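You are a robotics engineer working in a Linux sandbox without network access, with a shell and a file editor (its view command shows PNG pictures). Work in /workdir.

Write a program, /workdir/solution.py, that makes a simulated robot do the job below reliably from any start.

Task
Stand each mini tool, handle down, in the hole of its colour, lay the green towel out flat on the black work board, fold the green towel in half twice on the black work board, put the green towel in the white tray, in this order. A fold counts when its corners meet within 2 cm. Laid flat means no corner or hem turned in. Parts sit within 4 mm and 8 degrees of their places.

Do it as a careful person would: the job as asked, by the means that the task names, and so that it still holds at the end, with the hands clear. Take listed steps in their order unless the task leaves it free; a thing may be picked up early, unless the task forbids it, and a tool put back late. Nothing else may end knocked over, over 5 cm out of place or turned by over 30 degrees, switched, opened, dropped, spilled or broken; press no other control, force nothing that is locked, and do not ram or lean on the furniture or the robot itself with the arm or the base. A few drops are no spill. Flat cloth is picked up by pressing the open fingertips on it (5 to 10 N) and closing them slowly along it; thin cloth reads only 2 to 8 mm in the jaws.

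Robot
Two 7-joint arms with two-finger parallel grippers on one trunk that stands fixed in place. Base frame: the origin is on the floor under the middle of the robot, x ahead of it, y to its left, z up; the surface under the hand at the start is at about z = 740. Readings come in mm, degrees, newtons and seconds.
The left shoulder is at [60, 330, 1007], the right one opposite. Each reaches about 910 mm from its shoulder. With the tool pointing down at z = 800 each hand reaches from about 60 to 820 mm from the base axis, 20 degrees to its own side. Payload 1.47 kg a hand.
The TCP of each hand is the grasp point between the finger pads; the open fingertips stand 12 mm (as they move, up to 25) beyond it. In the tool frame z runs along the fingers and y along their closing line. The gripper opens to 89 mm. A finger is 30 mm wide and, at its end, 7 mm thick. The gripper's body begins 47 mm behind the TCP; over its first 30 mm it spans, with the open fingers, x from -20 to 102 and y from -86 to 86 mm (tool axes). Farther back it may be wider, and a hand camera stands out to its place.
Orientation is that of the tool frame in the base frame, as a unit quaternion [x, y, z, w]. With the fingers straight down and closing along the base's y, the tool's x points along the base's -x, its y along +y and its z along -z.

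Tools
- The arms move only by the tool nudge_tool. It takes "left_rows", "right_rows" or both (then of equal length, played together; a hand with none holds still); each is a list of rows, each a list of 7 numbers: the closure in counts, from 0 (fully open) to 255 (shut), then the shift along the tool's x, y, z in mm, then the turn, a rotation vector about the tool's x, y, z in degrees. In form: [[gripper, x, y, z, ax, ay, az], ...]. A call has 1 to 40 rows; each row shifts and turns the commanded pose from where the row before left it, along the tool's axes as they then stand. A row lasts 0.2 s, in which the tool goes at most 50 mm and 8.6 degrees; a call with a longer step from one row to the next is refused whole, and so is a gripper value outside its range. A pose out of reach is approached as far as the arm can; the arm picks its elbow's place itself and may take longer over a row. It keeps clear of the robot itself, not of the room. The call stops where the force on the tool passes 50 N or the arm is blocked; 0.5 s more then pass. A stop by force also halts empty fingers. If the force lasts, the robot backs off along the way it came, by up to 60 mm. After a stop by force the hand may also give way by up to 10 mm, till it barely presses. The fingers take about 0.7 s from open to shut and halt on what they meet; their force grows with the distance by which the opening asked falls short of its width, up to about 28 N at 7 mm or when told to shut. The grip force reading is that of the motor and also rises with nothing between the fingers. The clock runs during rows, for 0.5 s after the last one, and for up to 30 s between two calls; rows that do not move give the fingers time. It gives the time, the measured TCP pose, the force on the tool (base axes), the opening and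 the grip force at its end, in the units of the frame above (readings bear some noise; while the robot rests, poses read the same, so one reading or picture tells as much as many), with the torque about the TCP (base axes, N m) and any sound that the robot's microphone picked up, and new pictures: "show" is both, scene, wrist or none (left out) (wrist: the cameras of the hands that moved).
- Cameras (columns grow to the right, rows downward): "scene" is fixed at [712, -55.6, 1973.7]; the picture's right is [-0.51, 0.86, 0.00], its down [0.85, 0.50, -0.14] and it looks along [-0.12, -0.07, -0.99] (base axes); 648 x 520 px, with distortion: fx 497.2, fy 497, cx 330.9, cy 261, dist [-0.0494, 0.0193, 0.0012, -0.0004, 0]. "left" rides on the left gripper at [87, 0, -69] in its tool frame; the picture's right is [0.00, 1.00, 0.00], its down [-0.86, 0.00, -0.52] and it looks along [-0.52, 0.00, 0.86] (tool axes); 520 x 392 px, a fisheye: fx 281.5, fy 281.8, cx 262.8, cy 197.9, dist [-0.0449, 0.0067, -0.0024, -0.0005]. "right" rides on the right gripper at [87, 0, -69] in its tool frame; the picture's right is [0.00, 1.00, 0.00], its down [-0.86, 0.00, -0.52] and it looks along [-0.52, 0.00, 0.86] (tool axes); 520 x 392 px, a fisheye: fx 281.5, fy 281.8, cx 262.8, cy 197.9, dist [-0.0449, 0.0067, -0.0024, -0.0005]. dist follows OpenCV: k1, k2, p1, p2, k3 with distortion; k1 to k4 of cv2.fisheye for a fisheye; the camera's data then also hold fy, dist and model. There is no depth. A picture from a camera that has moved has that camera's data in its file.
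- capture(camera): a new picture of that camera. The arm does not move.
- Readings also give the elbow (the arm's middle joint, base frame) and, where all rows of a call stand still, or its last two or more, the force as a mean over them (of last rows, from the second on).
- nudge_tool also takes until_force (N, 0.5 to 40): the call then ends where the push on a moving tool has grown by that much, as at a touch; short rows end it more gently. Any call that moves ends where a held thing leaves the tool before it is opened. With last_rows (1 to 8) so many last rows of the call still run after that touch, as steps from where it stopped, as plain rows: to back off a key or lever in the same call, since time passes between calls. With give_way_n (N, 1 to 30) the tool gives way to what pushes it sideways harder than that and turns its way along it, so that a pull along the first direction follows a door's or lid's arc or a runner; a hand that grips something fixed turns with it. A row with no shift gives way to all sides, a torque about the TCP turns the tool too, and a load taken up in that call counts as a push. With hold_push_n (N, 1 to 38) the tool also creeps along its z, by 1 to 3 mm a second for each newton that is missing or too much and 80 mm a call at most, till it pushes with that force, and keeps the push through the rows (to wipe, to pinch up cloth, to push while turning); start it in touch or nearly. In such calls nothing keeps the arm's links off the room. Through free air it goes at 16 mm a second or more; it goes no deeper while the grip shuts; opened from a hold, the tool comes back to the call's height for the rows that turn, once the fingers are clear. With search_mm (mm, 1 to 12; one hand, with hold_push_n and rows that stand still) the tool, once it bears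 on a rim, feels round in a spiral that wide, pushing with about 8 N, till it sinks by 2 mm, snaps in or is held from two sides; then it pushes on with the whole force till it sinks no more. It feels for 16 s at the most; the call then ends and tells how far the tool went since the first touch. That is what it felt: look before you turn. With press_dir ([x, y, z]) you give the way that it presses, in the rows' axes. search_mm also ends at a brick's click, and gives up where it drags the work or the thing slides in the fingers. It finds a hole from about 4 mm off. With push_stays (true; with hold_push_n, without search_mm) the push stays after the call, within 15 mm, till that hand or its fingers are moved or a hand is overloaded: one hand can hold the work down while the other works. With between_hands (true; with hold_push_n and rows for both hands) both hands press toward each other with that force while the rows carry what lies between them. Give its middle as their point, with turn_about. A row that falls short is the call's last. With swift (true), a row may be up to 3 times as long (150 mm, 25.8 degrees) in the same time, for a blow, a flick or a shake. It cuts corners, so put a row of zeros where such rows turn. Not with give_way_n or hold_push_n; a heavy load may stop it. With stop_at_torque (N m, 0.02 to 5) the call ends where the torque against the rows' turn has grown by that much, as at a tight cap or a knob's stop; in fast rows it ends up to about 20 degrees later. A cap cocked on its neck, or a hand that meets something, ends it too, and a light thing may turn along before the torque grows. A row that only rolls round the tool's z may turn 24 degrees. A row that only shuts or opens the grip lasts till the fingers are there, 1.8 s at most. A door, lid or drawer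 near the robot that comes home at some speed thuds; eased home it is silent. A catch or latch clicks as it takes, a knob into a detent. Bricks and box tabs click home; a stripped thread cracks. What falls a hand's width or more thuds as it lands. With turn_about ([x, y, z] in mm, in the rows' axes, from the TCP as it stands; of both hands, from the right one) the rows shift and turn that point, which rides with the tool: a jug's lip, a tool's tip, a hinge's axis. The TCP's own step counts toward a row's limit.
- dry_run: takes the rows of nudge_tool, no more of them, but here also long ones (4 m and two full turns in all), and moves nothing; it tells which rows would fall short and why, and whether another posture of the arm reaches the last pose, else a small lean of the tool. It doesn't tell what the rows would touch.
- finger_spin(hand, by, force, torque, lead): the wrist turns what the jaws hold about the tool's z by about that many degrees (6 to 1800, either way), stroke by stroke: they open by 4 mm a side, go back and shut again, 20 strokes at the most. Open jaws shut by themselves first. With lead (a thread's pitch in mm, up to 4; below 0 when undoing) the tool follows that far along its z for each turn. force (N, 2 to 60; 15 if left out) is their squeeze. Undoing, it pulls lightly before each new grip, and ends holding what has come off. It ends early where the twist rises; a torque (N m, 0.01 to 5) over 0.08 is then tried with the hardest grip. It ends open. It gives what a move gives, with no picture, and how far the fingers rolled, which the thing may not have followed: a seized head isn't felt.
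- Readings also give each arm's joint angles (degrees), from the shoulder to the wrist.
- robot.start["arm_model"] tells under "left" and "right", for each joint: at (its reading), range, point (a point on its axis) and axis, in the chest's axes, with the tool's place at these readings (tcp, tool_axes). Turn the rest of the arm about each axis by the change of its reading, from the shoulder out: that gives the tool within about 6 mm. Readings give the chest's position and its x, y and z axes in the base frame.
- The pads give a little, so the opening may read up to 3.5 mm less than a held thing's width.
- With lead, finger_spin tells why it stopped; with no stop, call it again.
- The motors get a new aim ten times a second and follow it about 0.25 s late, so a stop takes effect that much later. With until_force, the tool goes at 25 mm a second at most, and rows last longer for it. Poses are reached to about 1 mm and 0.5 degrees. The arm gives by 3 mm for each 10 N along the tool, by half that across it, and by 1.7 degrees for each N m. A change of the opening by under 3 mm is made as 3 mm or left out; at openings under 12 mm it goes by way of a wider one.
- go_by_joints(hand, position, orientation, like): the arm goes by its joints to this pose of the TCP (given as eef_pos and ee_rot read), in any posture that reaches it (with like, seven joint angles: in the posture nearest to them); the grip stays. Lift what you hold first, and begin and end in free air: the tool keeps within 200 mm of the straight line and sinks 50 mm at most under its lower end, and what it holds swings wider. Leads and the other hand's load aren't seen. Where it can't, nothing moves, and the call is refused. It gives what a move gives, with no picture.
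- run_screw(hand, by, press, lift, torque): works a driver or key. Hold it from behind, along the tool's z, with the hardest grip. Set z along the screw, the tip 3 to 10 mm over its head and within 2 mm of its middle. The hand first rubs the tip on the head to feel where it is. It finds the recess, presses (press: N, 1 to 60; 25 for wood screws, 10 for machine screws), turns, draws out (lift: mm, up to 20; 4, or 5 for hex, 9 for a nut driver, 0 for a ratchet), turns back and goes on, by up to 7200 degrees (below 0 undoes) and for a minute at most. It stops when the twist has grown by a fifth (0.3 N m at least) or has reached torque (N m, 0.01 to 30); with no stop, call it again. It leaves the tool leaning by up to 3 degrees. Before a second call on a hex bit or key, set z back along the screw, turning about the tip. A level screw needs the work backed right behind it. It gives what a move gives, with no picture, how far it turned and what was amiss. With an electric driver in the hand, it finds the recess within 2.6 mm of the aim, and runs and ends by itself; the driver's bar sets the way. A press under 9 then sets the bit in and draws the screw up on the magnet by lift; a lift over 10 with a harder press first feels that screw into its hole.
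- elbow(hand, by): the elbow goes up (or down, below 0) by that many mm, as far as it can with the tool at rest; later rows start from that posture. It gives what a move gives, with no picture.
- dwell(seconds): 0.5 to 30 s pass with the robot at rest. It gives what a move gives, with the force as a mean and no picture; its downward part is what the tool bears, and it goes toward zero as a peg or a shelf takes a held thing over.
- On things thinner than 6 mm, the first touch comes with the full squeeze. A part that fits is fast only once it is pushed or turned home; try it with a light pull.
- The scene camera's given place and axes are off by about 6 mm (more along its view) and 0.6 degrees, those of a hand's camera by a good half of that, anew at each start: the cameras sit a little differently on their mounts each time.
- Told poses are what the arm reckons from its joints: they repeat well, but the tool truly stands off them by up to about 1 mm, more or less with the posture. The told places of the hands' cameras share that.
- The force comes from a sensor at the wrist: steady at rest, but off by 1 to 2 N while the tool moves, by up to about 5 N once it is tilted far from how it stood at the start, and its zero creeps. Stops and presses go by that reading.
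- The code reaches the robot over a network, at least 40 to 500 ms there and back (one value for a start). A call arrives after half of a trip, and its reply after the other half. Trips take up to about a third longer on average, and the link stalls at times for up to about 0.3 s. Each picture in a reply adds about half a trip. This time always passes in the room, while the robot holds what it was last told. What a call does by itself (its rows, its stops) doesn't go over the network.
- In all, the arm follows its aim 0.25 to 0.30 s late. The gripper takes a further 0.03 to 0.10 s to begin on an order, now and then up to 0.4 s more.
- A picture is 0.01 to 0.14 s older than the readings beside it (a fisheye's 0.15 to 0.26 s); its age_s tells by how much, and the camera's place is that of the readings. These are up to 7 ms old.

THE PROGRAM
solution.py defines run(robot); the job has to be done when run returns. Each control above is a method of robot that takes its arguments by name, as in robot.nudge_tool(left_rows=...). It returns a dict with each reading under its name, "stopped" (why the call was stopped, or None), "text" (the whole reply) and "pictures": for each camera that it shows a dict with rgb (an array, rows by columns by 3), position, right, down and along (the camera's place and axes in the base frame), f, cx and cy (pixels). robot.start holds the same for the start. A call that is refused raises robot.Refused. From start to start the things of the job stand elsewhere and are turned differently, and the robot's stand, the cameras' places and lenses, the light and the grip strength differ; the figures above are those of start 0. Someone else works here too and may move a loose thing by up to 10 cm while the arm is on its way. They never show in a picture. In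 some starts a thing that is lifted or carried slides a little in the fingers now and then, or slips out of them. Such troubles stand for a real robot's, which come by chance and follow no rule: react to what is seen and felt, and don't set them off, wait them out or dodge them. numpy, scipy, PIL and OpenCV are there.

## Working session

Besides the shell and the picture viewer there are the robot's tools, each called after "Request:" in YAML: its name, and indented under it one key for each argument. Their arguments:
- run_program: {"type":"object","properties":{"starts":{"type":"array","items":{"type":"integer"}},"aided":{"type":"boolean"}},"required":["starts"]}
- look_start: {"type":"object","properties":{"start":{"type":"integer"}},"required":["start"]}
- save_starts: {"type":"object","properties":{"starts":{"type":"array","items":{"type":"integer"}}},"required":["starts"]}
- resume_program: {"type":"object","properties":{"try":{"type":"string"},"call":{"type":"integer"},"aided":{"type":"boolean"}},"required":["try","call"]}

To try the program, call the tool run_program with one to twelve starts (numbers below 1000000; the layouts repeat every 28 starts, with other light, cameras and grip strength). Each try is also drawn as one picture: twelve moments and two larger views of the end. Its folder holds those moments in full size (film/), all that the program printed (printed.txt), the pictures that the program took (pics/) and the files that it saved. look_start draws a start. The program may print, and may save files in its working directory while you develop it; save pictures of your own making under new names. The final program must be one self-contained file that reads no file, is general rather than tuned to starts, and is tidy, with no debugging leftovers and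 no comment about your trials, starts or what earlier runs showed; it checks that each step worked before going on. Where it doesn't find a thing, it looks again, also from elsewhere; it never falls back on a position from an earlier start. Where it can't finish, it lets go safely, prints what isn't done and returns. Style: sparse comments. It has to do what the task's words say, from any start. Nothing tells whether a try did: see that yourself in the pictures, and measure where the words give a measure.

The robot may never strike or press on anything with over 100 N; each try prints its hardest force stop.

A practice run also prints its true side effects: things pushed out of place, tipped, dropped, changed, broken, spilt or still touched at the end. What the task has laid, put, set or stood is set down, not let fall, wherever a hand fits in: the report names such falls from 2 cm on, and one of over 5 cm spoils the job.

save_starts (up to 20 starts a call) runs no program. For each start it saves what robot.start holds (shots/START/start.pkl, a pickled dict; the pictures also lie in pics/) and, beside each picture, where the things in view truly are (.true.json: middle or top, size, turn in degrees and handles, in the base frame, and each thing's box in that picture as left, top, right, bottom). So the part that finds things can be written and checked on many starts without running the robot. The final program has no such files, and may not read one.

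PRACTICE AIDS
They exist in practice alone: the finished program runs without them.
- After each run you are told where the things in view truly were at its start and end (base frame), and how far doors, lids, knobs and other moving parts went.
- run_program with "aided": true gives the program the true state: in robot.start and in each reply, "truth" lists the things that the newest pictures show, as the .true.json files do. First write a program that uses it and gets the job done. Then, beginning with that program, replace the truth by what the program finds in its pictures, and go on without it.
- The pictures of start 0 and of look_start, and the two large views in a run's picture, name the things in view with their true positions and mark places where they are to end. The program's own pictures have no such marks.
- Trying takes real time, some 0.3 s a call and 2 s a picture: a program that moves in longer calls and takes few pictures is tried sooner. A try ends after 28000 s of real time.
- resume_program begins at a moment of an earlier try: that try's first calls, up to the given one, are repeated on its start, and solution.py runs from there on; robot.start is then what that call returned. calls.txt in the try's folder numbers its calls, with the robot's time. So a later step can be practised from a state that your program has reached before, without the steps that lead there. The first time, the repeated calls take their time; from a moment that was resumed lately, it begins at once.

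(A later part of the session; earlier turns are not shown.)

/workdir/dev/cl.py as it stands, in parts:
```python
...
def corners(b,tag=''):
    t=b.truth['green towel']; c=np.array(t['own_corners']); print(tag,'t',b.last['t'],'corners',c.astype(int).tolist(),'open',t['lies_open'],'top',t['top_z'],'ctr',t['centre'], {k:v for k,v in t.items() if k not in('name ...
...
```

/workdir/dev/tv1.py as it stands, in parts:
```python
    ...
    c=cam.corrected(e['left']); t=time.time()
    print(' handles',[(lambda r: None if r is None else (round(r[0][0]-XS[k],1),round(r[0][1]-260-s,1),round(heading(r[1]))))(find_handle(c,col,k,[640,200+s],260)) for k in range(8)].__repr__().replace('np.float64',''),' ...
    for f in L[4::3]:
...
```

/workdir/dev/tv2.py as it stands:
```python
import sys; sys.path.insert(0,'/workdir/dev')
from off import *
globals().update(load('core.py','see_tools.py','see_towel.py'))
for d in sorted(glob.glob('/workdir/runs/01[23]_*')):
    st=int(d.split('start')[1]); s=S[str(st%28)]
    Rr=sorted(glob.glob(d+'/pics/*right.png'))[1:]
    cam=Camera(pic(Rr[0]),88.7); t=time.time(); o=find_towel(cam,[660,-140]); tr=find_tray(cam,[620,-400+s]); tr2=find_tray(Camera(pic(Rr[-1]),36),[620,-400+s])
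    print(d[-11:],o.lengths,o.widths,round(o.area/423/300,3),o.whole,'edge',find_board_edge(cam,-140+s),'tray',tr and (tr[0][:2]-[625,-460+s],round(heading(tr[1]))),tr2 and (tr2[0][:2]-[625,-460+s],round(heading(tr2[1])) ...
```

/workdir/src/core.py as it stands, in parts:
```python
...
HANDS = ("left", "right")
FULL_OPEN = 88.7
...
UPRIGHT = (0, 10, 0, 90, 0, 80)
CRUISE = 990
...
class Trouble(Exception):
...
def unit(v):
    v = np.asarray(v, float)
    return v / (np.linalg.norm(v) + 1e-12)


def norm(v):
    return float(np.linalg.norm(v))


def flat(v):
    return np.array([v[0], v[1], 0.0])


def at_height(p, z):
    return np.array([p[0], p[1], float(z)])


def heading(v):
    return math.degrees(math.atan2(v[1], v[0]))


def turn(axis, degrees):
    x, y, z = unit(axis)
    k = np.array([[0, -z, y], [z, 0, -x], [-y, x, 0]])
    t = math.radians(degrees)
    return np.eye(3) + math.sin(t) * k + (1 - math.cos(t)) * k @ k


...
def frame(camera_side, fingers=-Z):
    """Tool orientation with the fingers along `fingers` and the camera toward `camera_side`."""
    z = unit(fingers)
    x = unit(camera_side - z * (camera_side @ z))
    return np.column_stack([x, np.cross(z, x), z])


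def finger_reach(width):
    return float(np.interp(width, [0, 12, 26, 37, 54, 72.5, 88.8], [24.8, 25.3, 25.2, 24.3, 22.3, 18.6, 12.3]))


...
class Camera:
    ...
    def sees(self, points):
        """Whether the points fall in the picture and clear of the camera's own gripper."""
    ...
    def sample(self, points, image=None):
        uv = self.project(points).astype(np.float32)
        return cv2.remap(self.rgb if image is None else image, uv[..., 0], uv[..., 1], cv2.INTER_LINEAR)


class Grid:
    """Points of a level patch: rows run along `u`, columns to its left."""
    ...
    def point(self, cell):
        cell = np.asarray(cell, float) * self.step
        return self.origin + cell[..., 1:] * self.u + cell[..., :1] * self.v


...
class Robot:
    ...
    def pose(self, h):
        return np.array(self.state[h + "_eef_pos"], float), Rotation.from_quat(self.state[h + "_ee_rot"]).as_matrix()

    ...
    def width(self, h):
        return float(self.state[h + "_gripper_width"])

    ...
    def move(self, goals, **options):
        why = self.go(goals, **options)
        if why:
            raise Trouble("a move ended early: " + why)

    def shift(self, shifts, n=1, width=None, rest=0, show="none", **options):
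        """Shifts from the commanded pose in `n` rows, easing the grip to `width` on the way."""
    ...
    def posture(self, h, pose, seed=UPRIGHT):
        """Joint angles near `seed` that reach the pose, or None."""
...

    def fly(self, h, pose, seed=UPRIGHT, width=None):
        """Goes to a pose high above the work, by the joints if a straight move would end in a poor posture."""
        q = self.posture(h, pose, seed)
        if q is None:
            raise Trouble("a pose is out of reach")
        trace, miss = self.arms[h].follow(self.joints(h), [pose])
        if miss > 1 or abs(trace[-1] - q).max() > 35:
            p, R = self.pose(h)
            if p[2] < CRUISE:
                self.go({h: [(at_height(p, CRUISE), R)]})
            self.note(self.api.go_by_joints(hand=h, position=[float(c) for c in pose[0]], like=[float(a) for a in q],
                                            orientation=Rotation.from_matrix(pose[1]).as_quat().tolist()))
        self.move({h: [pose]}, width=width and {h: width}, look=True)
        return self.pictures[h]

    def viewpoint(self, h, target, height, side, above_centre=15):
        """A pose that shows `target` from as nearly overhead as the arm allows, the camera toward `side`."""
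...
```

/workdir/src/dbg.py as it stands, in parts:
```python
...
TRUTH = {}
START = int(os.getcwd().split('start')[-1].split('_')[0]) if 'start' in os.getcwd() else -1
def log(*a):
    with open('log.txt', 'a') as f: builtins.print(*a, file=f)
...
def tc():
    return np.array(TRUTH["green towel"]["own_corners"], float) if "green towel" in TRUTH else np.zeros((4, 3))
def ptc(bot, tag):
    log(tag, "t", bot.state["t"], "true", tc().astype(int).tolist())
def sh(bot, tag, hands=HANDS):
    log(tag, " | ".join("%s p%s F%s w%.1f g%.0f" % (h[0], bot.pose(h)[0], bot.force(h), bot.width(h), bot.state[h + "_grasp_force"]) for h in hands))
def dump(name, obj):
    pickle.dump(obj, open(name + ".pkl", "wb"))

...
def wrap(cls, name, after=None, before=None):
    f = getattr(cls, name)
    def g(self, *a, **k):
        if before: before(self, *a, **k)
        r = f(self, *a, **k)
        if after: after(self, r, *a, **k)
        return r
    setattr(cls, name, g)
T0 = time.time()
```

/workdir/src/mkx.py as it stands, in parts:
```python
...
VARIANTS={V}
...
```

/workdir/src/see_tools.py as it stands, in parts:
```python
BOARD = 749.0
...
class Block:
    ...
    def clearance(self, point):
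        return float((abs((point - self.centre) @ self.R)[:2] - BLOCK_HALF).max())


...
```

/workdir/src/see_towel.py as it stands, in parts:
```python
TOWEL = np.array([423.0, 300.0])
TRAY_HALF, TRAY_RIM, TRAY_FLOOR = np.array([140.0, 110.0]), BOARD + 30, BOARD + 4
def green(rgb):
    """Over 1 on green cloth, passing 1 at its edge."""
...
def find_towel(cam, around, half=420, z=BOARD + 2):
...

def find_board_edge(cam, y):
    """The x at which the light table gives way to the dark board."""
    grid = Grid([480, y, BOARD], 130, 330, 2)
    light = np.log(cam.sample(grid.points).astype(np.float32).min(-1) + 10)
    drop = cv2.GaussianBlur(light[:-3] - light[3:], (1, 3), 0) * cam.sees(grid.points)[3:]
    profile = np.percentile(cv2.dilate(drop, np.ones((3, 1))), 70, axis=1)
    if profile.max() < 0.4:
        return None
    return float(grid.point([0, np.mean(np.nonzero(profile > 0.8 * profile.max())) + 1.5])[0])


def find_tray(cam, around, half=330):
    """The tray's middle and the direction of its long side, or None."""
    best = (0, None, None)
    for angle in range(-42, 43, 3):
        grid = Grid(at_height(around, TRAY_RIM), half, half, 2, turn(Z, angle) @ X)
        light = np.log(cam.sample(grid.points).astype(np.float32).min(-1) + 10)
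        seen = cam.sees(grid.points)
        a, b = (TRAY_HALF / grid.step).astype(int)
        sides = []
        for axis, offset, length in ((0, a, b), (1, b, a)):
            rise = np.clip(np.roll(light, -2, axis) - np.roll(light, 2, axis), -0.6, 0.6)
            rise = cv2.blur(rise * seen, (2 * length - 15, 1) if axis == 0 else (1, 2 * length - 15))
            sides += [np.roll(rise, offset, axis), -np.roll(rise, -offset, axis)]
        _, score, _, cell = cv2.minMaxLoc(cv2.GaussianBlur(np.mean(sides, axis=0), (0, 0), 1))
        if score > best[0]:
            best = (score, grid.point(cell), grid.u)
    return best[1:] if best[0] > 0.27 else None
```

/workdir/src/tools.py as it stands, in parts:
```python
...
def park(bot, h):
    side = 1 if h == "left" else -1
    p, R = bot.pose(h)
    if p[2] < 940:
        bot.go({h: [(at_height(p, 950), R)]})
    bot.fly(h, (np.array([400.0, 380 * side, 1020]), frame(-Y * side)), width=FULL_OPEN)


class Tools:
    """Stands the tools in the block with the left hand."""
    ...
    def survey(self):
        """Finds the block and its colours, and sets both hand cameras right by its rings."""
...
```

View /workdir/tmp/s.png

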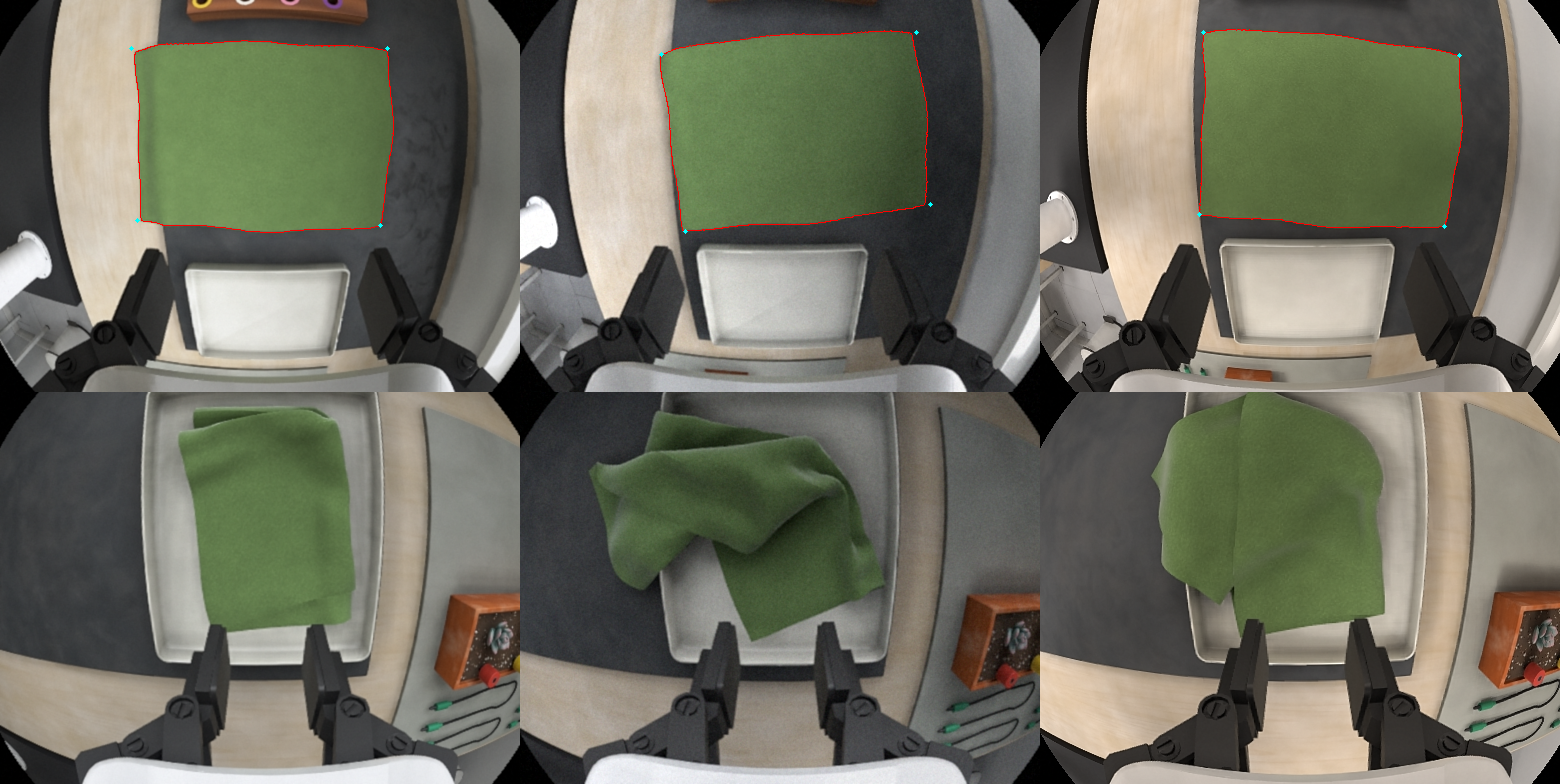

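```bash
cd /workdir/src; python3 - <<'EOF'
s=open('see_towel.py').read()
a=s.index('def find_board_edge'); b=s.index('def find_tray')
s=s[:a]+'''def find_board_edge(cam, y):
    """The x at which the light table gives way to the dark board, or None."""
    grid = Grid([480, y, BOARD], 130, 400, 2)
    light = np.log(cam.sample(grid.points).astype(np.float32).min(-1) + 10)
    bare = cam.sees(grid.points) & (cam.sample(grid.points, green(cam.rgb)) < 0.3)
    profile = (np.clip(light[:-3] - light[3:], 0, 0.7) * bare[:-3] * bare[3:]).sum(1)
    if profile.max() < 15:
        return None
    rows = np.arange(len(profile))
    near = abs(rows - profile.argmax()) < 4
    return float(grid.point([0, np.average(rows[near], weights=profile[near] ** 2) + 1.5])[0])


'''+s[b:]
open('see_towel.py','w').write(s)
EOF
cat > towel.py <<'EOF'


PINCH_OPENING = 50
SIDES = {"left": 1, "right": -1}
ELBOW_OUT = (-30, 45, 45, 90, -40, 70)


def tip_pose(tip, R, opening=10):
    """The pose that puts the fingers' lowest edge at `tip`."""
    lower = R[:, 0] * 15 * np.sign(R[2, 0]) * (abs(R[2, 0]) > 0.05)
    lower = lower + R[:, 1] * (opening / 2 + 3) * np.sign(R[2, 1]) * (abs(R[2, 1]) > 0.05) * Z
    return tip - R[:, 2] * finger_reach(opening) + lower, R


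class Towel:
    """Lays the towel out, folds it twice and puts it in the tray."""

    def __init__(self, bot, block):
        self.bot, self.block = bot, block
        self.seen = self.board_edge = self.tray = None

    def look(self, height=430, side=Y, z=BOARD + 2):
        around = self.block.centre - Y * 235 if self.seen is None else self.seen.centre
        for offset in (0 * X, 0 * X, -Y * 150, Y * 120, -X * 150, X * 120):
            target = at_height(around + offset, BOARD)
            cam = self.bot.fly("right", self.bot.viewpoint("right", target, height, side, 13), width=FULL_OPEN)
            seen = find_towel(cam, target, z=z)
            if seen and seen.whole:
                self.seen = seen
                return seen
            around, height = seen.centre - offset if seen else around, min(height + 50, 470)
        raise Trouble("the towel is not in sight")

    def find_tray(self):
        around = self.seen.centre - Y * 300 if self.tray is None else self.tray[0]
        for offset in (0 * X, 0 * X, -Y * 120, Y * 120, -X * 120):
            target = at_height(around + offset, TRAY_RIM)
            cam = self.bot.fly("right", self.bot.viewpoint("right", target, 380, Y), width=FULL_OPEN)
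            tray = find_tray(cam, target)
            if tray and norm(tray[0] - target) < 70:
                self.tray = tray
                return
            around = tray[0] - offset if tray else around
        raise Trouble("the tray is not in sight")

    def leaning(self, h, tips, R, toward, seed=UPRIGHT, most=45):
        """`R` with the fingers tipped `toward` just enough to reach all `tips`."""
        for lean in range(0, most + 1, 3):
            S = turn(np.cross(-Z, toward), lean) @ R
            if all(self.bot.posture(h, tip_pose(tip, S), seed) is not None for tip in tips):
                return S
        return None

    def bring(self, poses, seeds=None, opening=PINCH_OPENING):
        """Brings the hands, one after the other, over the given poses."""
        bot = self.bot
        for h in sorted(poses, reverse=True):
            seed = (seeds or {}).get(h, UPRIGHT)
            p, R = poses[h]
            high = at_height(p, CRUISE)
            while bot.posture(h, (high, R), seed) is None:
                high = high + unit(flat(bot.arms[h].shoulder - high)) * 20
            bot.fly(h, (high, R), seed, look=False)
        bot.move({h: [(p + Z * 120, R)] for h, (p, R) in poses.items()}, width=dict.fromkeys(poses, opening))

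    def touch(self, poses, opening, push):
        bot = self.bot
        bot.move({h: [(p + Z * 35, R), (p + Z * 2, R)] for h, (p, R) in poses.items()}, width=dict.fromkeys(poses, opening))
        bot.shift({h: 0 * Z for h in poses}, 5, hold_push_n=push)

    def slide(self, centre, u):
        """Presses on the leading part of the flat towel and slides it to a new place."""
        bot, now = self.bot, self.seen
        Rz = turn(Z, heading(u) - heading(now.u))
        ahead = (centre - now.centre) @ now.u
        poses, goals = {}, {}
        for h in V['hands'] if ahead > 0 else HANDS:
            for x in range(V['x' + h[0]] if ahead > 0 else -V['xb'], -170, -15):
                tip = now.centre + now.u * x + now.v * SIDES[h] * (125 if len(V['hands']) > 1 or ahead < 0 else 0)
                while self.block.clearance(tip) < 62:
                    tip = tip - now.v * 4
                goal = centre + Rz @ (tip - now.centre)
                R = self.leaning(h, [tip + Z * 120, goal + Z * 80], frame(-SIDES[h] * Y), X, most=33)
                if R is not None:
                    poses[h], goals[h] = tip_pose(tip, R), goal - tip
                    break
        self.bring(poses, opening=8)
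        self.touch(poses, 8, V['push'])
        n = math.ceil(max(norm(shift) for shift in goals.values()) / V['sv'])
        bot.shift({h: flat(shift) for h, shift in goals.items()}, n, rest=1, hold_push_n=V['push'])
        bot.shift({h: Z * 90 for h in poses}, 3)
        self.clear_left()

    def clear_left(self):
        p, R = self.bot.pose("left")
        if p[1] < self.block.centre[1]:
            away = (np.array([400, self.block.centre[1] + 40, CRUISE]), frame(-Y))
            self.bot.move({"left": [(at_height(p + unit(flat(away[0] - p)) * 20, 935), R), away]})

    def pinch_spots(self, seen):
        return {"left": seen.centre + seen.v * 124 + seen.u * V['b1'], "right": seen.centre - seen.v * 134 + seen.u * V['b1']}

    def is_flat(self, seen):
        return (abs(seen.lengths - TOWEL[0]).max() < 16 and abs(seen.widths - TOWEL[1]).max() < 14
                and seen.area > 0.955 * TOWEL.prod())

    def lay_out(self):
        seen = self.look()
        self.board_edge = find_board_edge(self.bot.pictures["right"], seen.centre[1])
        if self.board_edge is None:
            raise Trouble("the work board is not in sight")
        self.find_tray()
        self.lane = min(self.block.holes[:, 1].min() - 217, self.tray[0][1] + 330)
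        for _ in range(4):
            on_board = seen.points[:, 0].min() > self.board_edge + 3
            if on_board and min(self.block.clearance(p) for p in seen.points[::5]) > 14:
                break
            self.slide(np.array([self.board_edge + TOWEL[0] / 2 + 16, self.lane, BOARD + 2]), X)
            seen = self.look()
        else:
            raise Trouble("the towel is not on the board")
        if not self.is_flat(seen):
            raise Trouble("the towel is not flat")

    def within_reach(self):
        def reached(spot, v):
            return self.block.clearance(spot) > 60 and self.bot.posture("left", tip_pose(spot + Z * 60, frame(-v))) is not None

        for _ in range(3):
            if reached(self.pinch_spots(self.seen)["left"], self.seen.v):
                return
            x = self.seen.centre[0]
            while not reached(np.array([x + 12, self.lane + 124, BOARD]), Y) and x > 480:
                x -= 8
            self.slide(np.array([x, self.lane, BOARD + 2]), X)
            self.look()
        raise Trouble("the towel is out of reach")

    def pinch(self, spots, opening=PINCH_OPENING, push=7, rows=8, drift=X * 0.1):
        bot = self.bot
        self.touch({h: tip_pose(p, R, opening) for h, (p, R) in spots.items()}, opening, push)
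        bot.shift(dict.fromkeys(spots, drift), rows, width=0, rest=3, hold_push_n=push)
        bot.shift({h: Z * 22 for h in spots}, 2, rest=1, show="wrist")
        if min(bot.width(h) for h in spots) < 1:
            raise Trouble("the pinch is empty")

    def lay(self, ends, d, hang, travel, brush, dip):
        """Sweeps the hanging halves along `d` until they trail, and lays them down with the crease at `ends`."""
        bot = self.bot
        path = [(hang + 12, 0), (hang - dip, brush), (0.45 * hang, brush + 0.52 * (travel - brush)), (22, travel - 12), (7, travel)]
        poses = {h: [tip_pose(tip + Z * up + d * (gone - travel), R if gone else R0) for up, gone in path]
                 for h, (tip, R0, R) in ends.items()}
        bot.move({h: poses[h][:1] for h in ends}, step=22, look=True)
        self.mark('over')
        bot.move({h: poses[h][1:] for h in ends}, step=V['lv'], look=True)
        self.mark('laid')
        bot.shift({h: d * 8 for h in ends}, 2, width=32)
        bot.move({h: [(bot.pose(h)[0] + d * 22 + Z * 10, bot.pose(h)[1]), (bot.pose(h)[0] + d * 14 + Z * 90, bot.pose(h)[1])]
                  for h in ends}, step=18)

    def mark(self, tag):
        pass

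    def first_fold(self):
        bot = self.bot
        self.within_reach()
        seen = self.seen
        spots = {h: (tip, frame(-SIDES[h] * seen.v)) for h, tip in self.pinch_spots(seen).items()}
        self.bring({h: tip_pose(*spot) for h, spot in spots.items()})
        self.pinch(spots)
        self.mark('up')
        bot.move({h: [tip_pose(tip + Z * 205 - X * 70, R)] for h, (tip, R) in spots.items()}, step=20)
        span, ends = norm(spots["left"][0] - spots["right"][0]), {}
        for h in HANDS:
            tip, R = np.array([self.board_edge + 210, self.lane - 5 + SIDES[h] * span / 2, BOARD + 1]), frame(-SIDES[h] * Y)
            ends[h] = (tip, R, self.leaning(h, [tip + X * 22 + Z * 90], R, X))
        self.lay(ends, X, 186, V['T1'], V['B1'], V['dip1'])
        self.clear_left()
        self.seen.centre = np.array([self.board_edge + 125, self.lane, BOARD])
        self.look(330)

    def second_fold(self):
        bot, seen = self.bot, self.seen
        u, v = seen.u, seen.v
        R = {"left": turn(v, -V['lean2']) @ frame(-u), "right": frame(u)}
        middle = (seen.corners[0] + seen.corners[1]) / 2 + u * 100
        hem, roll = seen.edge(middle, -u), seen.edge(middle, u)
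        self.bring({"left": tip_pose(hem - Z * 30, R["left"]), "right": tip_pose(roll, R["right"])}, {"right": ELBOW_OUT})
        bot.move({h: [bot.pose(h)] for h in HANDS}, look=True)
        close = find_towel(bot.pictures["left"], hem, 200)
        hem = close.edge(hem + u * 30, -u, 28) if close else hem
        close = find_towel(bot.pictures["right"], roll, 200, BOARD + 5)
        roll = at_height(close.edge(roll - u * 30, u, 28), BOARD + 2) if close else roll
        spots = {"left": (hem + u * V['in1'] + v * V['b2'], R["left"]), "right": (roll - u * V['in2'] + v * V['b3'], R["right"])}
        self.spots = spots
        self.mark('once')
        self.pinch(spots)
        self.mark('up')
        bot.move({h: [tip_pose(tip + Z * 142, S)] for h, (tip, S) in spots.items()}, step=20)
        span, Rz, ends = (spots["right"][0] - spots["left"][0]) @ u, turn(Z, -heading(u)), {}
        for h, x in (("left", 0), ("right", span)):
            tip = np.array([self.board_edge + 30 + x, self.lane + 150 - V['T2'], BOARD + 2])
            ends[h] = (tip, Rz @ R[h], self.leaning(h, [tip - Y * 22 + Z * 90], Rz @ R[h], -Y))
        self.lay(ends, -Y, 125, V['T2'], V['B2'], V['dip2'])
        self.clear_left()
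        self.seen.centre = np.array([self.board_edge + 125, self.lane - 40, BOARD])
        self.look(300, z=BOARD + 5)

    def into_tray(self):
        bot = self.bot
        self.find_tray()
        seen = self.look(300, z=BOARD + 5)
        edge = at_height(seen.edge((seen.corners[1] + seen.corners[2]) / 2 + seen.v * 40, -seen.v, 20), BOARD + 5)
        R = turn(seen.u, 5) @ frame(seen.u)
        spot = edge + seen.v * 18
        self.bring({"right": tip_pose(spot, R)}, opening=56)
        self.pinch({"right": (spot - Z * 2.7, R)}, 56, 8, 12, seen.v * 24)
        self.mark('up')
        centre, u = at_height(self.tray[0], TRAY_FLOOR), self.tray[1]
        v, R, p = np.cross(Z, u), frame(u), bot.pose("right")[0]
        start = centre + v * ((p - centre) @ v - 40)
        path = [at_height((p + start) / 2, BOARD + 50), at_height(start, BOARD + V['H']), at_height(centre + v * 60, BOARD + V['H']),
                centre + Z * 60 - v * 10, centre + Z * 30 - v * 42, centre + Z * 12 - v * 50]
        bot.move({"right": [tip_pose(tip, R) for tip in path]}, step=16)
        bot.shift({"right": -v * 4}, 2, width=36)
        p = bot.pose("right")[0]
        bot.move({"right": [(p - v * 14 + Z * 22, R), (p - v * 20 + Z * 90, R)]}, step=18)
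        self.seen.centre = centre
        self.look(330, z=TRAY_FLOOR + 5)
EOF
python3 - <<'EOF'
s=open('core.py').read()
s=s.replace("def fly(self, h, pose, seed=UPRIGHT, width=None):","def fly(self, h, pose, seed=UPRIGHT, width=None, look=True):")
s=s.replace("""orientation=Rotation.from_matrix(pose[1]).as_quat().tolist()))
        self.move({h: [pose]}, width=width and {h: width}, look=True)""","""orientation=Rotation.from_matrix(pose[1]).as_quat().tolist()))
        self.move({h: [pose]}, width=width and {h: width}, look=look)""")
open('core.py','w').write(s)
EOF
cat > dbg_towel.py <<'EOF'

def gaps():
    t = tc(); f = lambda a, b: (t[a] - t[b])[:2].astype(int).tolist()
    return 'fold1 %s %s fold2 %s %s' % (f(3, 0), f(2, 1), f(1, 0), f(2, 3))
def _mark(s, tag):
    if tag == 'up': sh(s.bot, '  raised')
    if tag == 'once': t = tc(); log('  SPOT left-mid0', (s.spots['left'][0] - (t[0] + t[1]) / 2)[:2], 'left-mid3', (s.spots['left'][0] - (t[3] + t[2]) / 2)[:2], 'right', (s.spots['right'][0] - t.mean(0))[:2])
    ptc(s.bot, '  ' + tag)
Towel.mark = _mark
def _lk(s, r, *a, **k):
    t = tc(); log('  look t', s.bot.state['t'], 'centre', r.centre[:2], 'yaw %.1f' % heading(r.u), r.lengths, r.widths, 'area %.3f' % (r.area / TOWEL.prod()), 'true', t[:, :2].astype(int).tolist(), 'err', (r.centre - t.mean(0))[:2])
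wrap(Towel, 'look', _lk)
wrap(Towel, 'find_tray', lambda s, r: log('  tray', s.tray[0][:2], '%.0f' % heading(s.tray[1]), 'true', TRUTH.get('white tray', {}).get('centre'), 'edge', s.board_edge))
wrap(Towel, 'slide', None, lambda s, c, u: log(' SLIDE', (c - s.seen.centre)[:2], 'turn %.0f' % -heading(s.seen.u), 'to', c[:2]))
wrap(Towel, 'first_fold', lambda s, r: log('GAP1', gaps().split('fold2')[0], 'real', int(time.time() - T0)))
wrap(Towel, 'second_fold', lambda s, r: log('GAP2', gaps()))
wrap(Towel, 'into_tray', lambda s, r: log('GAP3', gaps(), 't', s.bot.state['t'], 'real', int(time.time() - T0)))
EOF
cat > x5.py <<'EOF'

V = dict(hands=HANDS, xl=90, xr=120, xb=110, push=4, sv=10, b1=2, lv=18, T1=290, B1=130, dip1=30, lean2=20, in1=5, in2=18, b2=2, b3=0, T2=240, B2=130, dip2=28, H=62, tools=1)
def run(robot):
    V.update(VARIANTS[START]); log(VARIANTS[START])
    bot = Robot(robot); tools = Tools(bot)
    try:
        tools.run() if V['tools'] else tools.survey()
    except Trouble:
        import traceback; log(traceback.format_exc()[-500:]); park(bot, 'left')
    T = Towel(bot, tools.block)
    T.lay_out(); T.first_fold(); T.second_fold(); T.into_tray()
EOF
cat > mk.sh <<'EOF'
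cd /workdir/src; python3 mkx.py v.json core.py dbg.py see_tools.py tools.py dbg_tools.py see_towel.py towel.py dbg_towel.py x5.py
EOF
cat > ../dev/fake.py <<'EOF'
EOF
python3 - <<'EOF'
import json
V={49:dict(tools=1),  52:dict(tools=0,hands=['right'],xr=170), 54:dict(tools=0,xl=0,xr=0), 68:dict(tools=1)}
json.dump(V,open('v.json','w'))
EOF
sh mk.sh; python3 ../dev/tv2.py | cut -c1-90 | sed -n '3,5p'; python3 -m pyflakes ../solution.py 2>&1 | head
```

```text
built [49, 52, 54, 68]
012_start18 [411.3 411.2] [294.1 292.1] 0.956 True edge 446.20949633186143 tray None None 
012_start25 [405.  406.1] [283. 292.] 0.938 True edge 451.541361443233 tray None None 1.6s
012_start39 [420.8 421.8] [298.1 298. ] 0.995 True edge 444.2330671483571 tray None None 1
python3.13: No module named pyflakes
```

Request:
run_program:
  starts: [49,52,54,68]
  aided: true

```text
start 49: the program ran to its end; ended at 396 s after 151 calls; force stops 0; side effects: none; picture: runs/016_start49/film.png
truly, at the start (base frame, mm): mini trowel middle [485.0, 230.0, 756.0], turned 179.0 degrees; mini dibber middle [529.0, 234.0, 756.0], turned 179.0 degrees; mini rake middle [573.0, 232.0, 758.0], turned 179.0 degrees; mini brush middle [617.0, 236.0, 756.0], turned 178.0 degrees; mini spade middle [661.0, 234.0, 756.0], turned 179.0 degrees; mini lifter middle [705.0, 233.0, 756.0], turned 179.0 degrees; mini tamper middle [749.0, 238.0, 756.0], turned 179.0 degrees; mini pick middle [793.0, 232.0, 756.0], turned 180.0 degrees; green towel middle [623.0, -154.0, 749.0], its own corners [[387.0, -34.0, 741.0], [432.0, -330.0, 749.0], [850.0, -270.0, 750.0], [804.0, 27.0, 750.0]], 100% lying open; black work board top [725.0, -135.0, 749.0], turned -90.0 degrees; tray top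 [625.0, -460.0, 753.0], turned -90.0 degrees; tool block middle [640.0, 93.0, 769.0], turned 0.0 degrees; white tray middle [625.0, -460.0, 764.0], turned -90.0 degrees; black work board middle [725.0, -135.0, 744.0], turned -90.0 degrees
truly, at the end (base frame, mm): mini trowel middle [624.0, 110.0, 827.0], turned -80.0 degrees; mini dibber middle [529.0, 78.0, 823.0], turned -80.0 degrees; mini rake middle [688.0, 112.0, 825.0], turned -80.0 degrees; mini brush middle [752.0, 111.0, 821.0], turned -74.0 degrees; mini spade middle [560.0, 110.0, 823.0], turned -78.0 degrees; mini lifter middle [720.0, 78.0, 824.0], turned -79.0 degrees; mini tamper middle [592.0, 78.0, 819.0], turned -80.0 degrees; mini pick middle [656.0, 78.0, 825.0], turned -85.0 degrees; green towel middle [639.0, -415.0, 762.0], its own corners [[490.0, -402.0, 755.0], [499.0, -407.0, 754.0], [671.0, -269.0, 750.0], [625.0, -285.0, 750.0]], 40% lying open; black work board top [725.0, -135.0, 749.0], turned -90.0 degrees; tray top [625.0, -460.0, 753.0], turned -90.0 degrees; white tray middle [625.0, -460.0, 764.0], turned -90.0 degrees; tool block middle [640.0, 94.0, 769.0], turned 0.0 degrees; planted trough middle [495.0, -810.0, 790.0], turned -90.0 degrees; tube end middle [377.0, -719.0, 755.0], turned 37.0 degrees

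start 52: the program ran to its end; ended at 52 s after 16 calls; force stops 0; side effects: none; picture: runs/016_start52/film.png
truly, at the start (base frame, mm): mini trowel middle [485.0, 280.0, 756.0], turned 179.0 degrees; mini dibber middle [529.0, 284.0, 756.0], turned 179.0 degrees; mini rake middle [573.0, 282.0, 758.0], turned 179.0 degrees; mini brush middle [617.0, 286.0, 756.0], turned 178.0 degrees; mini spade middle [661.0, 284.0, 756.0], turned 179.0 degrees; mini lifter middle [705.0, 283.0, 756.0], turned 179.0 degrees; mini tamper middle [749.0, 288.0, 756.0], turned 179.0 degrees; mini pick middle [793.0, 282.0, 756.0], turned 180.0 degrees; green towel middle [613.0, -109.0, 749.0], its own corners [[360.0, -33.0, 741.0], [455.0, -308.0, 766.0], [856.0, -182.0, 750.0], [759.0, 101.0, 750.0]], 100% lying open; black work board top [725.0, -85.0, 749.0], turned -90.0 degrees; tray top [625.0, -410.0, 753.0], turned -90.0 degrees; tool block middle [640.0, 143.0, 769.0], turned 0.0 degrees
truly, at the end (base frame, mm): mini trowel middle [485.0, 280.0, 756.0], turned 179.0 degrees; mini dibber middle [529.0, 284.0, 756.0], turned 179.0 degrees; mini rake middle [573.0, 282.0, 758.0], turned 179.0 degrees; mini brush middle [617.0, 286.0, 756.0], turned 178.0 degrees; mini spade middle [661.0, 284.0, 756.0], turned 179.0 degrees; mini lifter middle [705.0, 283.0, 756.0], turned 179.0 degrees; mini tamper middle [749.0, 288.0, 756.0], turned 179.0 degrees; mini pick middle [793.0, 282.0, 756.0], turned 180.0 degrees; green towel middle [613.0, -109.0, 749.0], its own corners [[360.0, -33.0, 741.0], [455.0, -308.0, 766.0], [856.0, -182.0, 750.0], [759.0, 101.0, 750.0]], 100% lying open; black work board top [725.0, -85.0, 749.0], turned -90.0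 degrees; black work board middle [725.0, -85.0, 744.0], turned -90.0 degrees; tool block middle [640.0, 143.0, 769.0], turned 0.0 degrees; white tray middle [625.0, -410.0, 764.0], turned -90.0 degrees
truly, parts that move: light switch rocker turns from -7 (shut) to 7 (open) degrees: 7 at the start, 7 to 7 on the way, 7 at the end

start 54: the program ran to its end; ended at 72 s after 25 calls; force stops 0; side effects: none; picture: runs/016_start54/film.png
truly, at the start (base frame, mm): mini trowel middle [485.0, 130.0, 756.0], turned 179.0 degrees; mini dibber middle [529.0, 134.0, 756.0], turned 179.0 degrees; mini rake middle [573.0, 132.0, 758.0], turned 179.0 degrees; mini brush middle [617.0, 136.0, 756.0], turned 178.0 degrees; mini spade middle [661.0, 133.0, 756.0], turned 179.0 degrees; mini lifter middle [705.0, 133.0, 756.0], turned 179.0 degrees; mini tamper middle [749.0, 137.0, 756.0], turned 179.0 degrees; mini pick middle [793.0, 132.0, 756.0], turned 180.0 degrees; green towel middle [659.0, -216.0, 750.0], its own corners [[454.0, -46.0, 750.0], [434.0, -346.0, 752.0], [855.0, -379.0, 750.0], [875.0, -79.0, 750.0]], 100% lying open; black work board top [725.0, -235.0, 749.0], turned -90.0 degrees; tray top [625.0, -560.0, 753.0], turned -90.0 degrees; white tray middle [625.0, -560.0, 764.0], turned -90.0 degrees; black work board middle [725.0, -235.0, 744.0], turned -90.0 degrees
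truly, at the end (base frame, mm): mini trowel middle [485.0, 130.0, 756.0], turned 179.0 degrees; mini dibber middle [529.0, 134.0, 756.0], turned 179.0 degrees; mini rake middle [573.0, 132.0, 758.0], turned 179.0 degrees; mini brush middle [617.0, 136.0, 756.0], turned 178.0 degrees; mini spade middle [661.0, 133.0, 756.0], turned 179.0 degrees; mini lifter middle [705.0, 133.0, 756.0], turned 179.0 degrees; mini tamper middle [749.0, 137.0, 756.0], turned 179.0 degrees; mini pick middle [793.0, 132.0, 756.0], turned 180.0 degrees; green towel middle [676.0, -241.0, 750.0], its own corners [[463.0, -87.0, 750.0], [464.0, -387.0, 752.0], [885.0, -385.0, 750.0], [874.0, -85.0, 750.0]], 100% lying open; black work board top [725.0, -235.0, 749.0], turned -90.0 degrees; tray top [625.0, -560.0, 753.0], turned -90.0 degrees; tool block middle [640.0, -7.0, 769.0], turned 0.0 degrees; black work board middle [725.0, -235.0, 744.0], turned -90.0 degrees; white tray middle [625.0, -560.0, 764.0], turned -90.0 degrees

start 68: the program ran to its end; ended at 399 s after 142 calls; force stops 0; side effects: none; picture: runs/016_start68/film.png
truly, at the start (base frame, mm): mini trowel middle [485.0, 130.0, 756.0], turned 179.0 degrees; mini dibber middle [529.0, 134.0, 756.0], turned 179.0 degrees; mini rake middle [573.0, 132.0, 758.0], turned 179.0 degrees; mini brush middle [617.0, 136.0, 756.0], turned 178.0 degrees; mini spade middle [661.0, 134.0, 756.0], turned 179.0 degrees; mini lifter middle [705.0, 133.0, 756.0], turned 179.0 degrees; mini tamper middle [749.0, 138.0, 756.0], turned 179.0 degrees; mini pick middle [793.0, 132.0, 756.0], turned 180.0 degrees; green towel middle [725.0, -255.0, 750.0], its own corners [[531.0, -73.0, 750.0], [492.0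, -370.0, 752.0], [911.0, -429.0, 750.0], [949.0, -132.0, 750.0]], 100% lying open; black work board top [725.0, -235.0, 749.0], turned -90.0 degrees; tray top [625.0, -560.0, 753.0], turned -90.0 degrees
truly, at the end (base frame, mm): mini trowel middle [624.0, 10.0, 827.0], turned -79.0 degrees; mini dibber middle [528.0, -23.0, 823.0], turned -78.0 degrees; mini rake middle [688.0, 11.0, 825.0], turned -79.0 degrees; mini brush middle [753.0, 10.0, 821.0], turned -77.0 degrees; mini spade middle [560.0, 9.0, 823.0], turned -80.0 degrees; mini lifter middle [721.0, -22.0, 824.0], turned -80.0 degrees; mini tamper middle [593.0, -23.0, 819.0], turned -80.0 degrees; mini pick middle [656.0, -23.0, 825.0], turned -96.0 degrees; green towel middle [637.0, -517.0, 763.0], its own corners [[498.0, -494.0, 754.0], [511.0, -495.0, 754.0], [610.0, -449.0, 750.0], [634.0, -382.0, 750.0]], 35% lying open; black work board top [725.0, -235.0, 749.0], turned -90.0 degrees; tray top [625.0, -560.0, 753.0], turned -90.0 degrees; white tray middle [625.0, -560.0, 764.0], turned -90.0 degrees; tool block middle [640.0, -7.0, 769.0], turned 0.0 degrees; planted trough middle [495.0, -910.0, 790.0], turned -90.0 degrees; tube end middle [333.0, -819.0, 755.0], turned 48.0 degrees
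truly, parts that move: light switch rocker turns from -7 (shut) to 7 (open) degrees: 7 at the start, 7 to 7 on the way, 7 at the end
```

```bash
cd /workdir; for d in runs/016_start49 runs/016_start52 runs/016_start54; do echo == $d; tail -n +2 $d/log.txt | sed -E 's/ +/ /g; s/, /,/g; s/array//g; s/np.float64//g; s/F\[[^]]*\] //g' | cut -c1-210; done
```

```text
== runs/016_start49
survey t 33.0 [640.4 93.8 789. ] 0.18 true [640.0,93.0,769.0] 0.0 err [ 3.7 1.2 1.2 0.1 -0.1 -0.2] [-0.3 1.9 -2.5 -0.3 0.1 -0.1] missing []
 pick 6 end [-61.2 0. 22.5] w 14.4 q [ -3. 50. 18. 77. -20. 56. -70.] true (([704.,233.,757.]),90,1.0)
 track (([-1.5,-0.7]),6) inhand err [-0.3 0.7 1.5] tilt 0
 stood 6 drift [0. 0.] t 58.3 (([720.,78.,824.]),0,-79.0) real 98
 pick 4 end [-62.3 0. 25.2] w 14.8 q [ 2. 64. 12. 52. -17. 58. -75.] true (([791.,232.,756.]),90,-3.0)
 track (([-0.9,-0.2]),4) inhand err [-0.2 0.2 2.7] tilt 0
 stood 4 drift [0. 0.] t 82.6 (([656.,78.,825.]),0,-85.0) real 139
 pick 2 end [-61.6 0. 22.9] w 14.4 q [ 0. 61. 16. 57. -18. 65. -74.] true (([748.,238.,756.]),90,4.0)
 track (([-0.6,0.2]),4) inhand err [-0.3 -0.1 2.4] tilt 0
 stood 2 drift [0. 0.] t 107.9 (([592.,78.,819.]),0,-80.0) real 182
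 pick 0 end [-62.2 0. 22.6] w 14.4 q [-24. 24. 36. 125. -28. 38. -58.] true (([528.,234.,756.]),90,2.0)
 track (([-0.2,0.6]),6) inhand err [-0.3 0. 3.6] tilt 0
 stood 0 drift [0. 0.] t 131.2 (([529.,78.,823.]),0,-80.0) real 235
 pick 7 end [-61.9 0. 23.1] w 14.8 q [-13. 36. 26. 104. -25. 46. -64.] true (([616.,235.,756.]),90,-1.0)
 track (([-1.2,-1.3]),7) inhand err [0.2 0.5 3.7] tilt 0
 stood 7 drift [0. 0.] t 154.4 (([752.,111.,821.]),0,-74.0) real 291
 pick 5 end [-61.3 0. 22.1] w 14.4 q [-15. 29. 27. 116. -24. 41. -62.] true (([572.,232.,758.]),90,-2.0)
 track (([-1.1,-0.7]),5) inhand err [ 0. 0.7 -0.1] tilt 3
 stood 5 drift [0. 0.] t 177.6 (([688.,110.,825.]),2,-80.0) real 340
 pick 3 end [-62.3 0. 22.6] w 14.4 q [-27. 18. 39. 135. -25. 34. -58.] true (([484.,230.,756.]),90,0.0)
 track (([-0.8,0.1]),4) inhand err [ 0.5 -0.2 0.1] tilt 2
 stood 3 drift [0. 0.] t 200.5 (([625.,109.,827.]),1,-80.0) real 387
 pick 1 end [-62.2 0. 22.7] w 14.4 q [ -1. 41. 13. 93. -14. 49. -72.] true (([660.,234.,756.]),90,0.0)
 track (([0. ,0.3]),4) inhand err [-0.2 0.9 2.7] tilt 0
 stood 1 drift [0. 0.] t 223.8 (([560.,110.,823.]),0,-78.0) real 443
 look t 234.2 centre [ 620.7 -151.2] yaw 8.8 [413.1 419.6] [294. 298.] area 0.986 true [[387,-34],[432,-330],[850,-270],[804,27]] err [2.4 0.6]
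 tray [ 626.7 -459.2] 0 true [625.0,-460.0,764.0] edge 445.8432234810771
 SLIDE [52.7 11.7] turn -9 to [ 673.3 -139.5]
 look t 262.1 centre [ 663.9 -148.2] yaw 3.7 [416.7 419.9] [300.6 296.8] area 0.996 true [[443,-11],[463,-311],[883,-285],[863,12]] err [0.9 0.6]
 SLIDE [9.4 8.7] turn -4 to [ 673.3 -139.5]
 look t 281.9 centre [ 674.4 -143.4] yaw 1.2 [419. 417.1] [300.1 297.1] area 0.995 true [[461,4],[467,-296],[886,-291],[881,8]] err [0.7 0.3]
 raised l p[673.3 -20.2 790.1] w2.3 g25 | r p[ 679.8 -276.7 791. ] w2.3 g28
 up t 297.8 true [[484,6,750],[490,-294,752],[870,-289,750],[858,11,750]]
 over t 304.4 true [[363,15,757],[357,-283,756],[367,-286,757],[365,8,759]]
 laid t 310.1 true [[466,15,751],[464,-285,754],[473,-290,750],[474,8,750]]
 look t 319.8 centre [ 570.8 -140.5] yaw -1.3 [212.1 213.3] [300. 306.9] area 0.509 true [[465,15],[464,-285],[473,-290],[473,8]] err [102.1 -2.5]
GAP1 fold1 [8,-7] [9,-5] real 772
 SPOT left-mid0 [3.2 1.7] left-mid3 [-5.3 7.7] right [190.5 -1.8]
 once t 329.9 true [[465,15,751],[464,-285,754],[473,-290,750],[473,8,750]]
 raised l p[ 475.7 -133.9 795.2] w2.3 g28 | r p[ 658.8 -140.7 792.9] w2.3 g11
 up t 337.5 true [[460,-10,751],[470,-262,753],[484,-277,750],[466,-15,750]]
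 over t 342.4 true [[468,1,766],[487,-4,764],[636,-140,750],[562,6,750]]
 laid t 347.1 true [[464,-108,751],[469,-127,750],[650,-171,750],[588,-17,750]]
 look t 361.5 centre [ 590.6 -174.3] yaw 1.4 [263.3 200.5] [148.4 139.9] area 0.338 true [[464,-109],[469,-127],[650,-171],[587,-17]] err [ 48.1 -68.3]
GAP2 fold1 [123,92] [181,-44] fold2 [5,-18] [63,-154]
 tray [ 626.7 -459.2] 0 true [625.0,-460.0,764.0] edge 445.8432234810771
 look t 369.7 centre [ 590.1 -173.5] yaw 1.4 [262.4 201.5] [147.4 141. ] area 0.338 true [[464,-109],[469,-127],[650,-171],[587,-17]] err [ 47.6 -67.5]
 raised l p[399.7 133.2 989.8] w31.6 g0 | r p[ 582.8 -209.9 792.4] w2.0 g28
 up t 381.9 true [[466,-86,750],[470,-105,750],[647,-159,750],[592,-3,750]]
 look t 396.1 centre [ 601.9 -430.9] yaw 18.4 [212.5 184.7] [144.8 231.5] area 0.371 true [[490,-402],[499,-407],[671,-269],[625,-285]] err [ 30.7 -90.2]
GAP3 fold1 [135,117] [172,138] fold2 [9,-5] [46,16] t 396.1 real 1113
== runs/016_start52
survey t 30.9 [640. 144.1 789. ] 0.37 true [640.0,143.0,769.0] 0.0 err [ 1.9 1.7 -3.3 0.2 -0.2 0. ] [-0.3 -0.3 -1.8 -0.1 0.1 -0.1] missing [3]
Traceback (most recent call last):
 File "solution.py",line 1067,in run
 try: _run(robot)
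 ~~~~^^^^^^^
 File "solution.py",line 1062,in run
 T.lay_out(); T.first_fold(); T.second_fold(); T.into_tray()
 ~~~~~~~~~^^
 File "solution.py",line 913,in lay_out
 seen = self.look()
 File "solution.py",line 345,in g
 r = f(self,*a,**k)
 File "solution.py",line 837,in look
 raise Trouble("the towel is not in sight")
<run_path>.Trouble: the towel is not in sight

PRINT CRASH
== runs/016_start54
survey t 39.8 [639.2 -7.3 789. ] -0.16 true [640.0,-7.0,769.0] 0.0 err [ 3.7 -0.1 -5.2 -0.1 -0. 0.5] [-3.8 4.7 1. -0.2 -0.4 -0.1] missing []
 look t 46.5 centre [ 652.9 -213.6] yaw -4.5 [418.5 419.3] [298.8 295.7] area 0.989 true [[454,-46],[434,-346],[855,-379],[875,-79]] err [-1.6 -1.1]
 tray [ 622.9 -559.6] 0 true [625.0,-560.0,764.0] edge 443.95001627686
 SLIDE [ 18.5 -27. ] turn 4 to [ 671.5 -240.5]
 look t 71.6 centre [ 669.2 -237.8] yaw 0.2 [407. 418.] [300. 297.] area 0.974 true [[463,-87],[464,-387],[885,-385],[874,-85]] err [-2.3 -1.8]
Traceback (most recent call last):
 File "solution.py",line 1067,in run
 try: _run(robot)
 ~~~~^^^^^^^
 File "solution.py",line 1062,in run
 T.lay_out(); T.first_fold(); T.second_fold(); T.into_tray()
 ~~~~~~~~~^^
 File "solution.py",line 928,in lay_out
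 raise Trouble("the towel is not flat")
<run_path>.Trouble: the towel is not flat

PRINT CRASH
```

```bash
cd /workdir; for d in runs/016_start68; do echo == $d; tail -n +2 $d/log.txt | grep -v " pick " | sed -E 's/ +/ /g; s/, /,/g; s/array//g; s/np.float64//g; s/F\[[^]]*\] //g' | cut -c1-190; done
```

```text
== runs/016_start68
survey t 34.6 [640.1 -5.6 789. ] 0.39 true [640.0,-7.0,769.0] 0.0 err [-1.2 4.3 -1.5 0. -0.3 -0.2] [-1.7 2.7 -2.3 -0.2 0.1 -0.1] missing [3]
 track (([-1.3,0.6]),5) inhand err [-0.2 -2. 3.6] tilt 0
 stood 6 drift [0. 0.] t 61.2 (([721.,-22.,824.]),0,-80.0) real 100
 track (([-1.2,0.5]),5) inhand err [ 0.7 -2.2 4.3] tilt 0
 stood 4 drift [0. 0.] t 86.3 (([656.,-23.,825.]),0,-96.0) real 137
 track (([-0.8,0.7]),5) inhand err [-0.1 -2. 3.2] tilt 0
 stood 2 drift [0. 0.] t 111.2 (([593.,-23.,819.]),0,-80.0) real 183
 track (([0.5,0.5]),6) inhand err [-0.4 -1. 3.2] tilt 0
 stood 0 drift [0. 0.] t 135.6 (([528.,-23.,823.]),0,-78.0) real 238
 track (([-1.2,0.2]),7) inhand err [ 0.9 -1.3 4.2] tilt 0
 stood 7 drift [0. 0.] t 160.0 (([753.,10.,821.]),0,-77.0) real 294
 track (([-1.5,0.2]),6) inhand err [0.3 0.1 3. ] tilt 1
 stood 5 drift [0. 0.] t 184.7 (([688.,11.,825.]),0,-79.0) real 345
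 track (([ 0.1,-0.7]),8) 
 track (([-0.6,0.2]),5) inhand err [-0.2 -0.4 1.2] tilt 1
 stood 3 drift [0. 0.] t 211.4 (([624.,10.,827.]),0,-79.0) real 399
 track (([0.3,0.2]),4) inhand err [-0.2 -1.8 2.9] tilt 0
 stood 1 drift [0. 0.] t 236.2 (([560.,9.,823.]),0,-80.0) real 457
 look t 248.4 centre [ 720.4 -250.1] yaw -7.5 [419.8 422.9] [298.6 299.2] area 1.003 true [[531,-73],[492,-370],[911,-429],[949,-132]] err [-0.4 0.9]
 tray [ 624.4 -558.1] 0 true [625.0,-560.0,764.0] edge 445.55074028051575
 SLIDE [-120. 10.7] turn 8 to [ 600.4 -239.4]
 look t 277.9 centre [ 604.9 -243.1] yaw -0.9 [411. 409.2] [287. 299.] area 0.968 true [[393,-87],[392,-386],[809,-398],[812,-97]] err [ 3.4 -1.1]
 raised l p[ 609.1 -120. 788.6] w2.9 g11 | r p[ 604.9 -376.5 792.2] w2.5 g24
 up t 296.9 true [[422,-85,741],[415,-385,743],[792,-398,750],[796,-97,750]]
 over t 303.3 true [[363,-82,758],[358,-381,753],[368,-387,756],[365,-90,760]]
 laid t 309.2 true [[472,-80,752],[463,-380,754],[471,-386,750],[479,-87,750]]
 look t 320.2 centre [ 573.1 -238.9] yaw -2.7 [210.4 212.7] [300.1 307. ] area 0.507 true [[472,-80],[463,-380],[471,-386],[479,-87]] err [101.8 -5.6]
GAP1 fold1 [7,-7] [8,-6] real 787
 SPOT left-mid0 [2.6 1.3] left-mid3 [-4.9 7.8] right [189.1 -6.5]
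 once t 332.5 true [[472,-80,752],[463,-380,754],[471,-386,750],[479,-87,750]]
 raised l p[ 480.5 -228.8 792.1] w2.5 g25 | r p[ 660.7 -239.7 793.7] w2.9 g24
 up t 341.0 true [[468,-105,752],[472,-359,754],[478,-366,750],[480,-98,750]]
 over t 346.5 true [[470,-95,764],[482,-108,767],[578,-198,750],[564,-93,750]]
 laid t 351.3 true [[467,-207,750],[478,-223,750],[576,-251,750],[598,-141,750]]
 look t 364.8 centre [ 582.6 -286.1] yaw 0.9 [232.1 194. ] [147.2 153.7] area 0.296 true [[467,-215],[478,-230],[575,-255],[598,-144]] err [ 53.1 -75.1]
GAP2 fold1 [131,71] [97,-25] fold2 [11,-15] [-23,-111]
 tray [ 624.4 -558.1] 0 true [625.0,-560.0,764.0] edge 445.55074028051575
 look t 371.2 centre [ 581.8 -286.6] yaw 0.6 [232.1 193. ] [146.1 153.8] area 0.295 true [[467,-215],[478,-230],[575,-255],[598,-144]] err [ 52.3 -75.6]
 raised l p[401. 34.2 989.5] w32.4 g0 | r p[ 579.5 -321.2 792.2] w2.2 g28
 up t 383.9 true [[470,-191,750],[480,-206,750],[576,-237,750],[600,-127,750]]
 look t 398.5 centre [ 616.4 -539.1] yaw 12.0 [222.3 190.6] [146. 175.] area 0.337 true [[498,-494],[511,-495],[610,-449],[634,-382]] err [ 53.1 -84.1]
GAP3 fold1 [136,112] [99,46] fold2 [13,-1] [-24,-67] t 398.5 real 1128
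```

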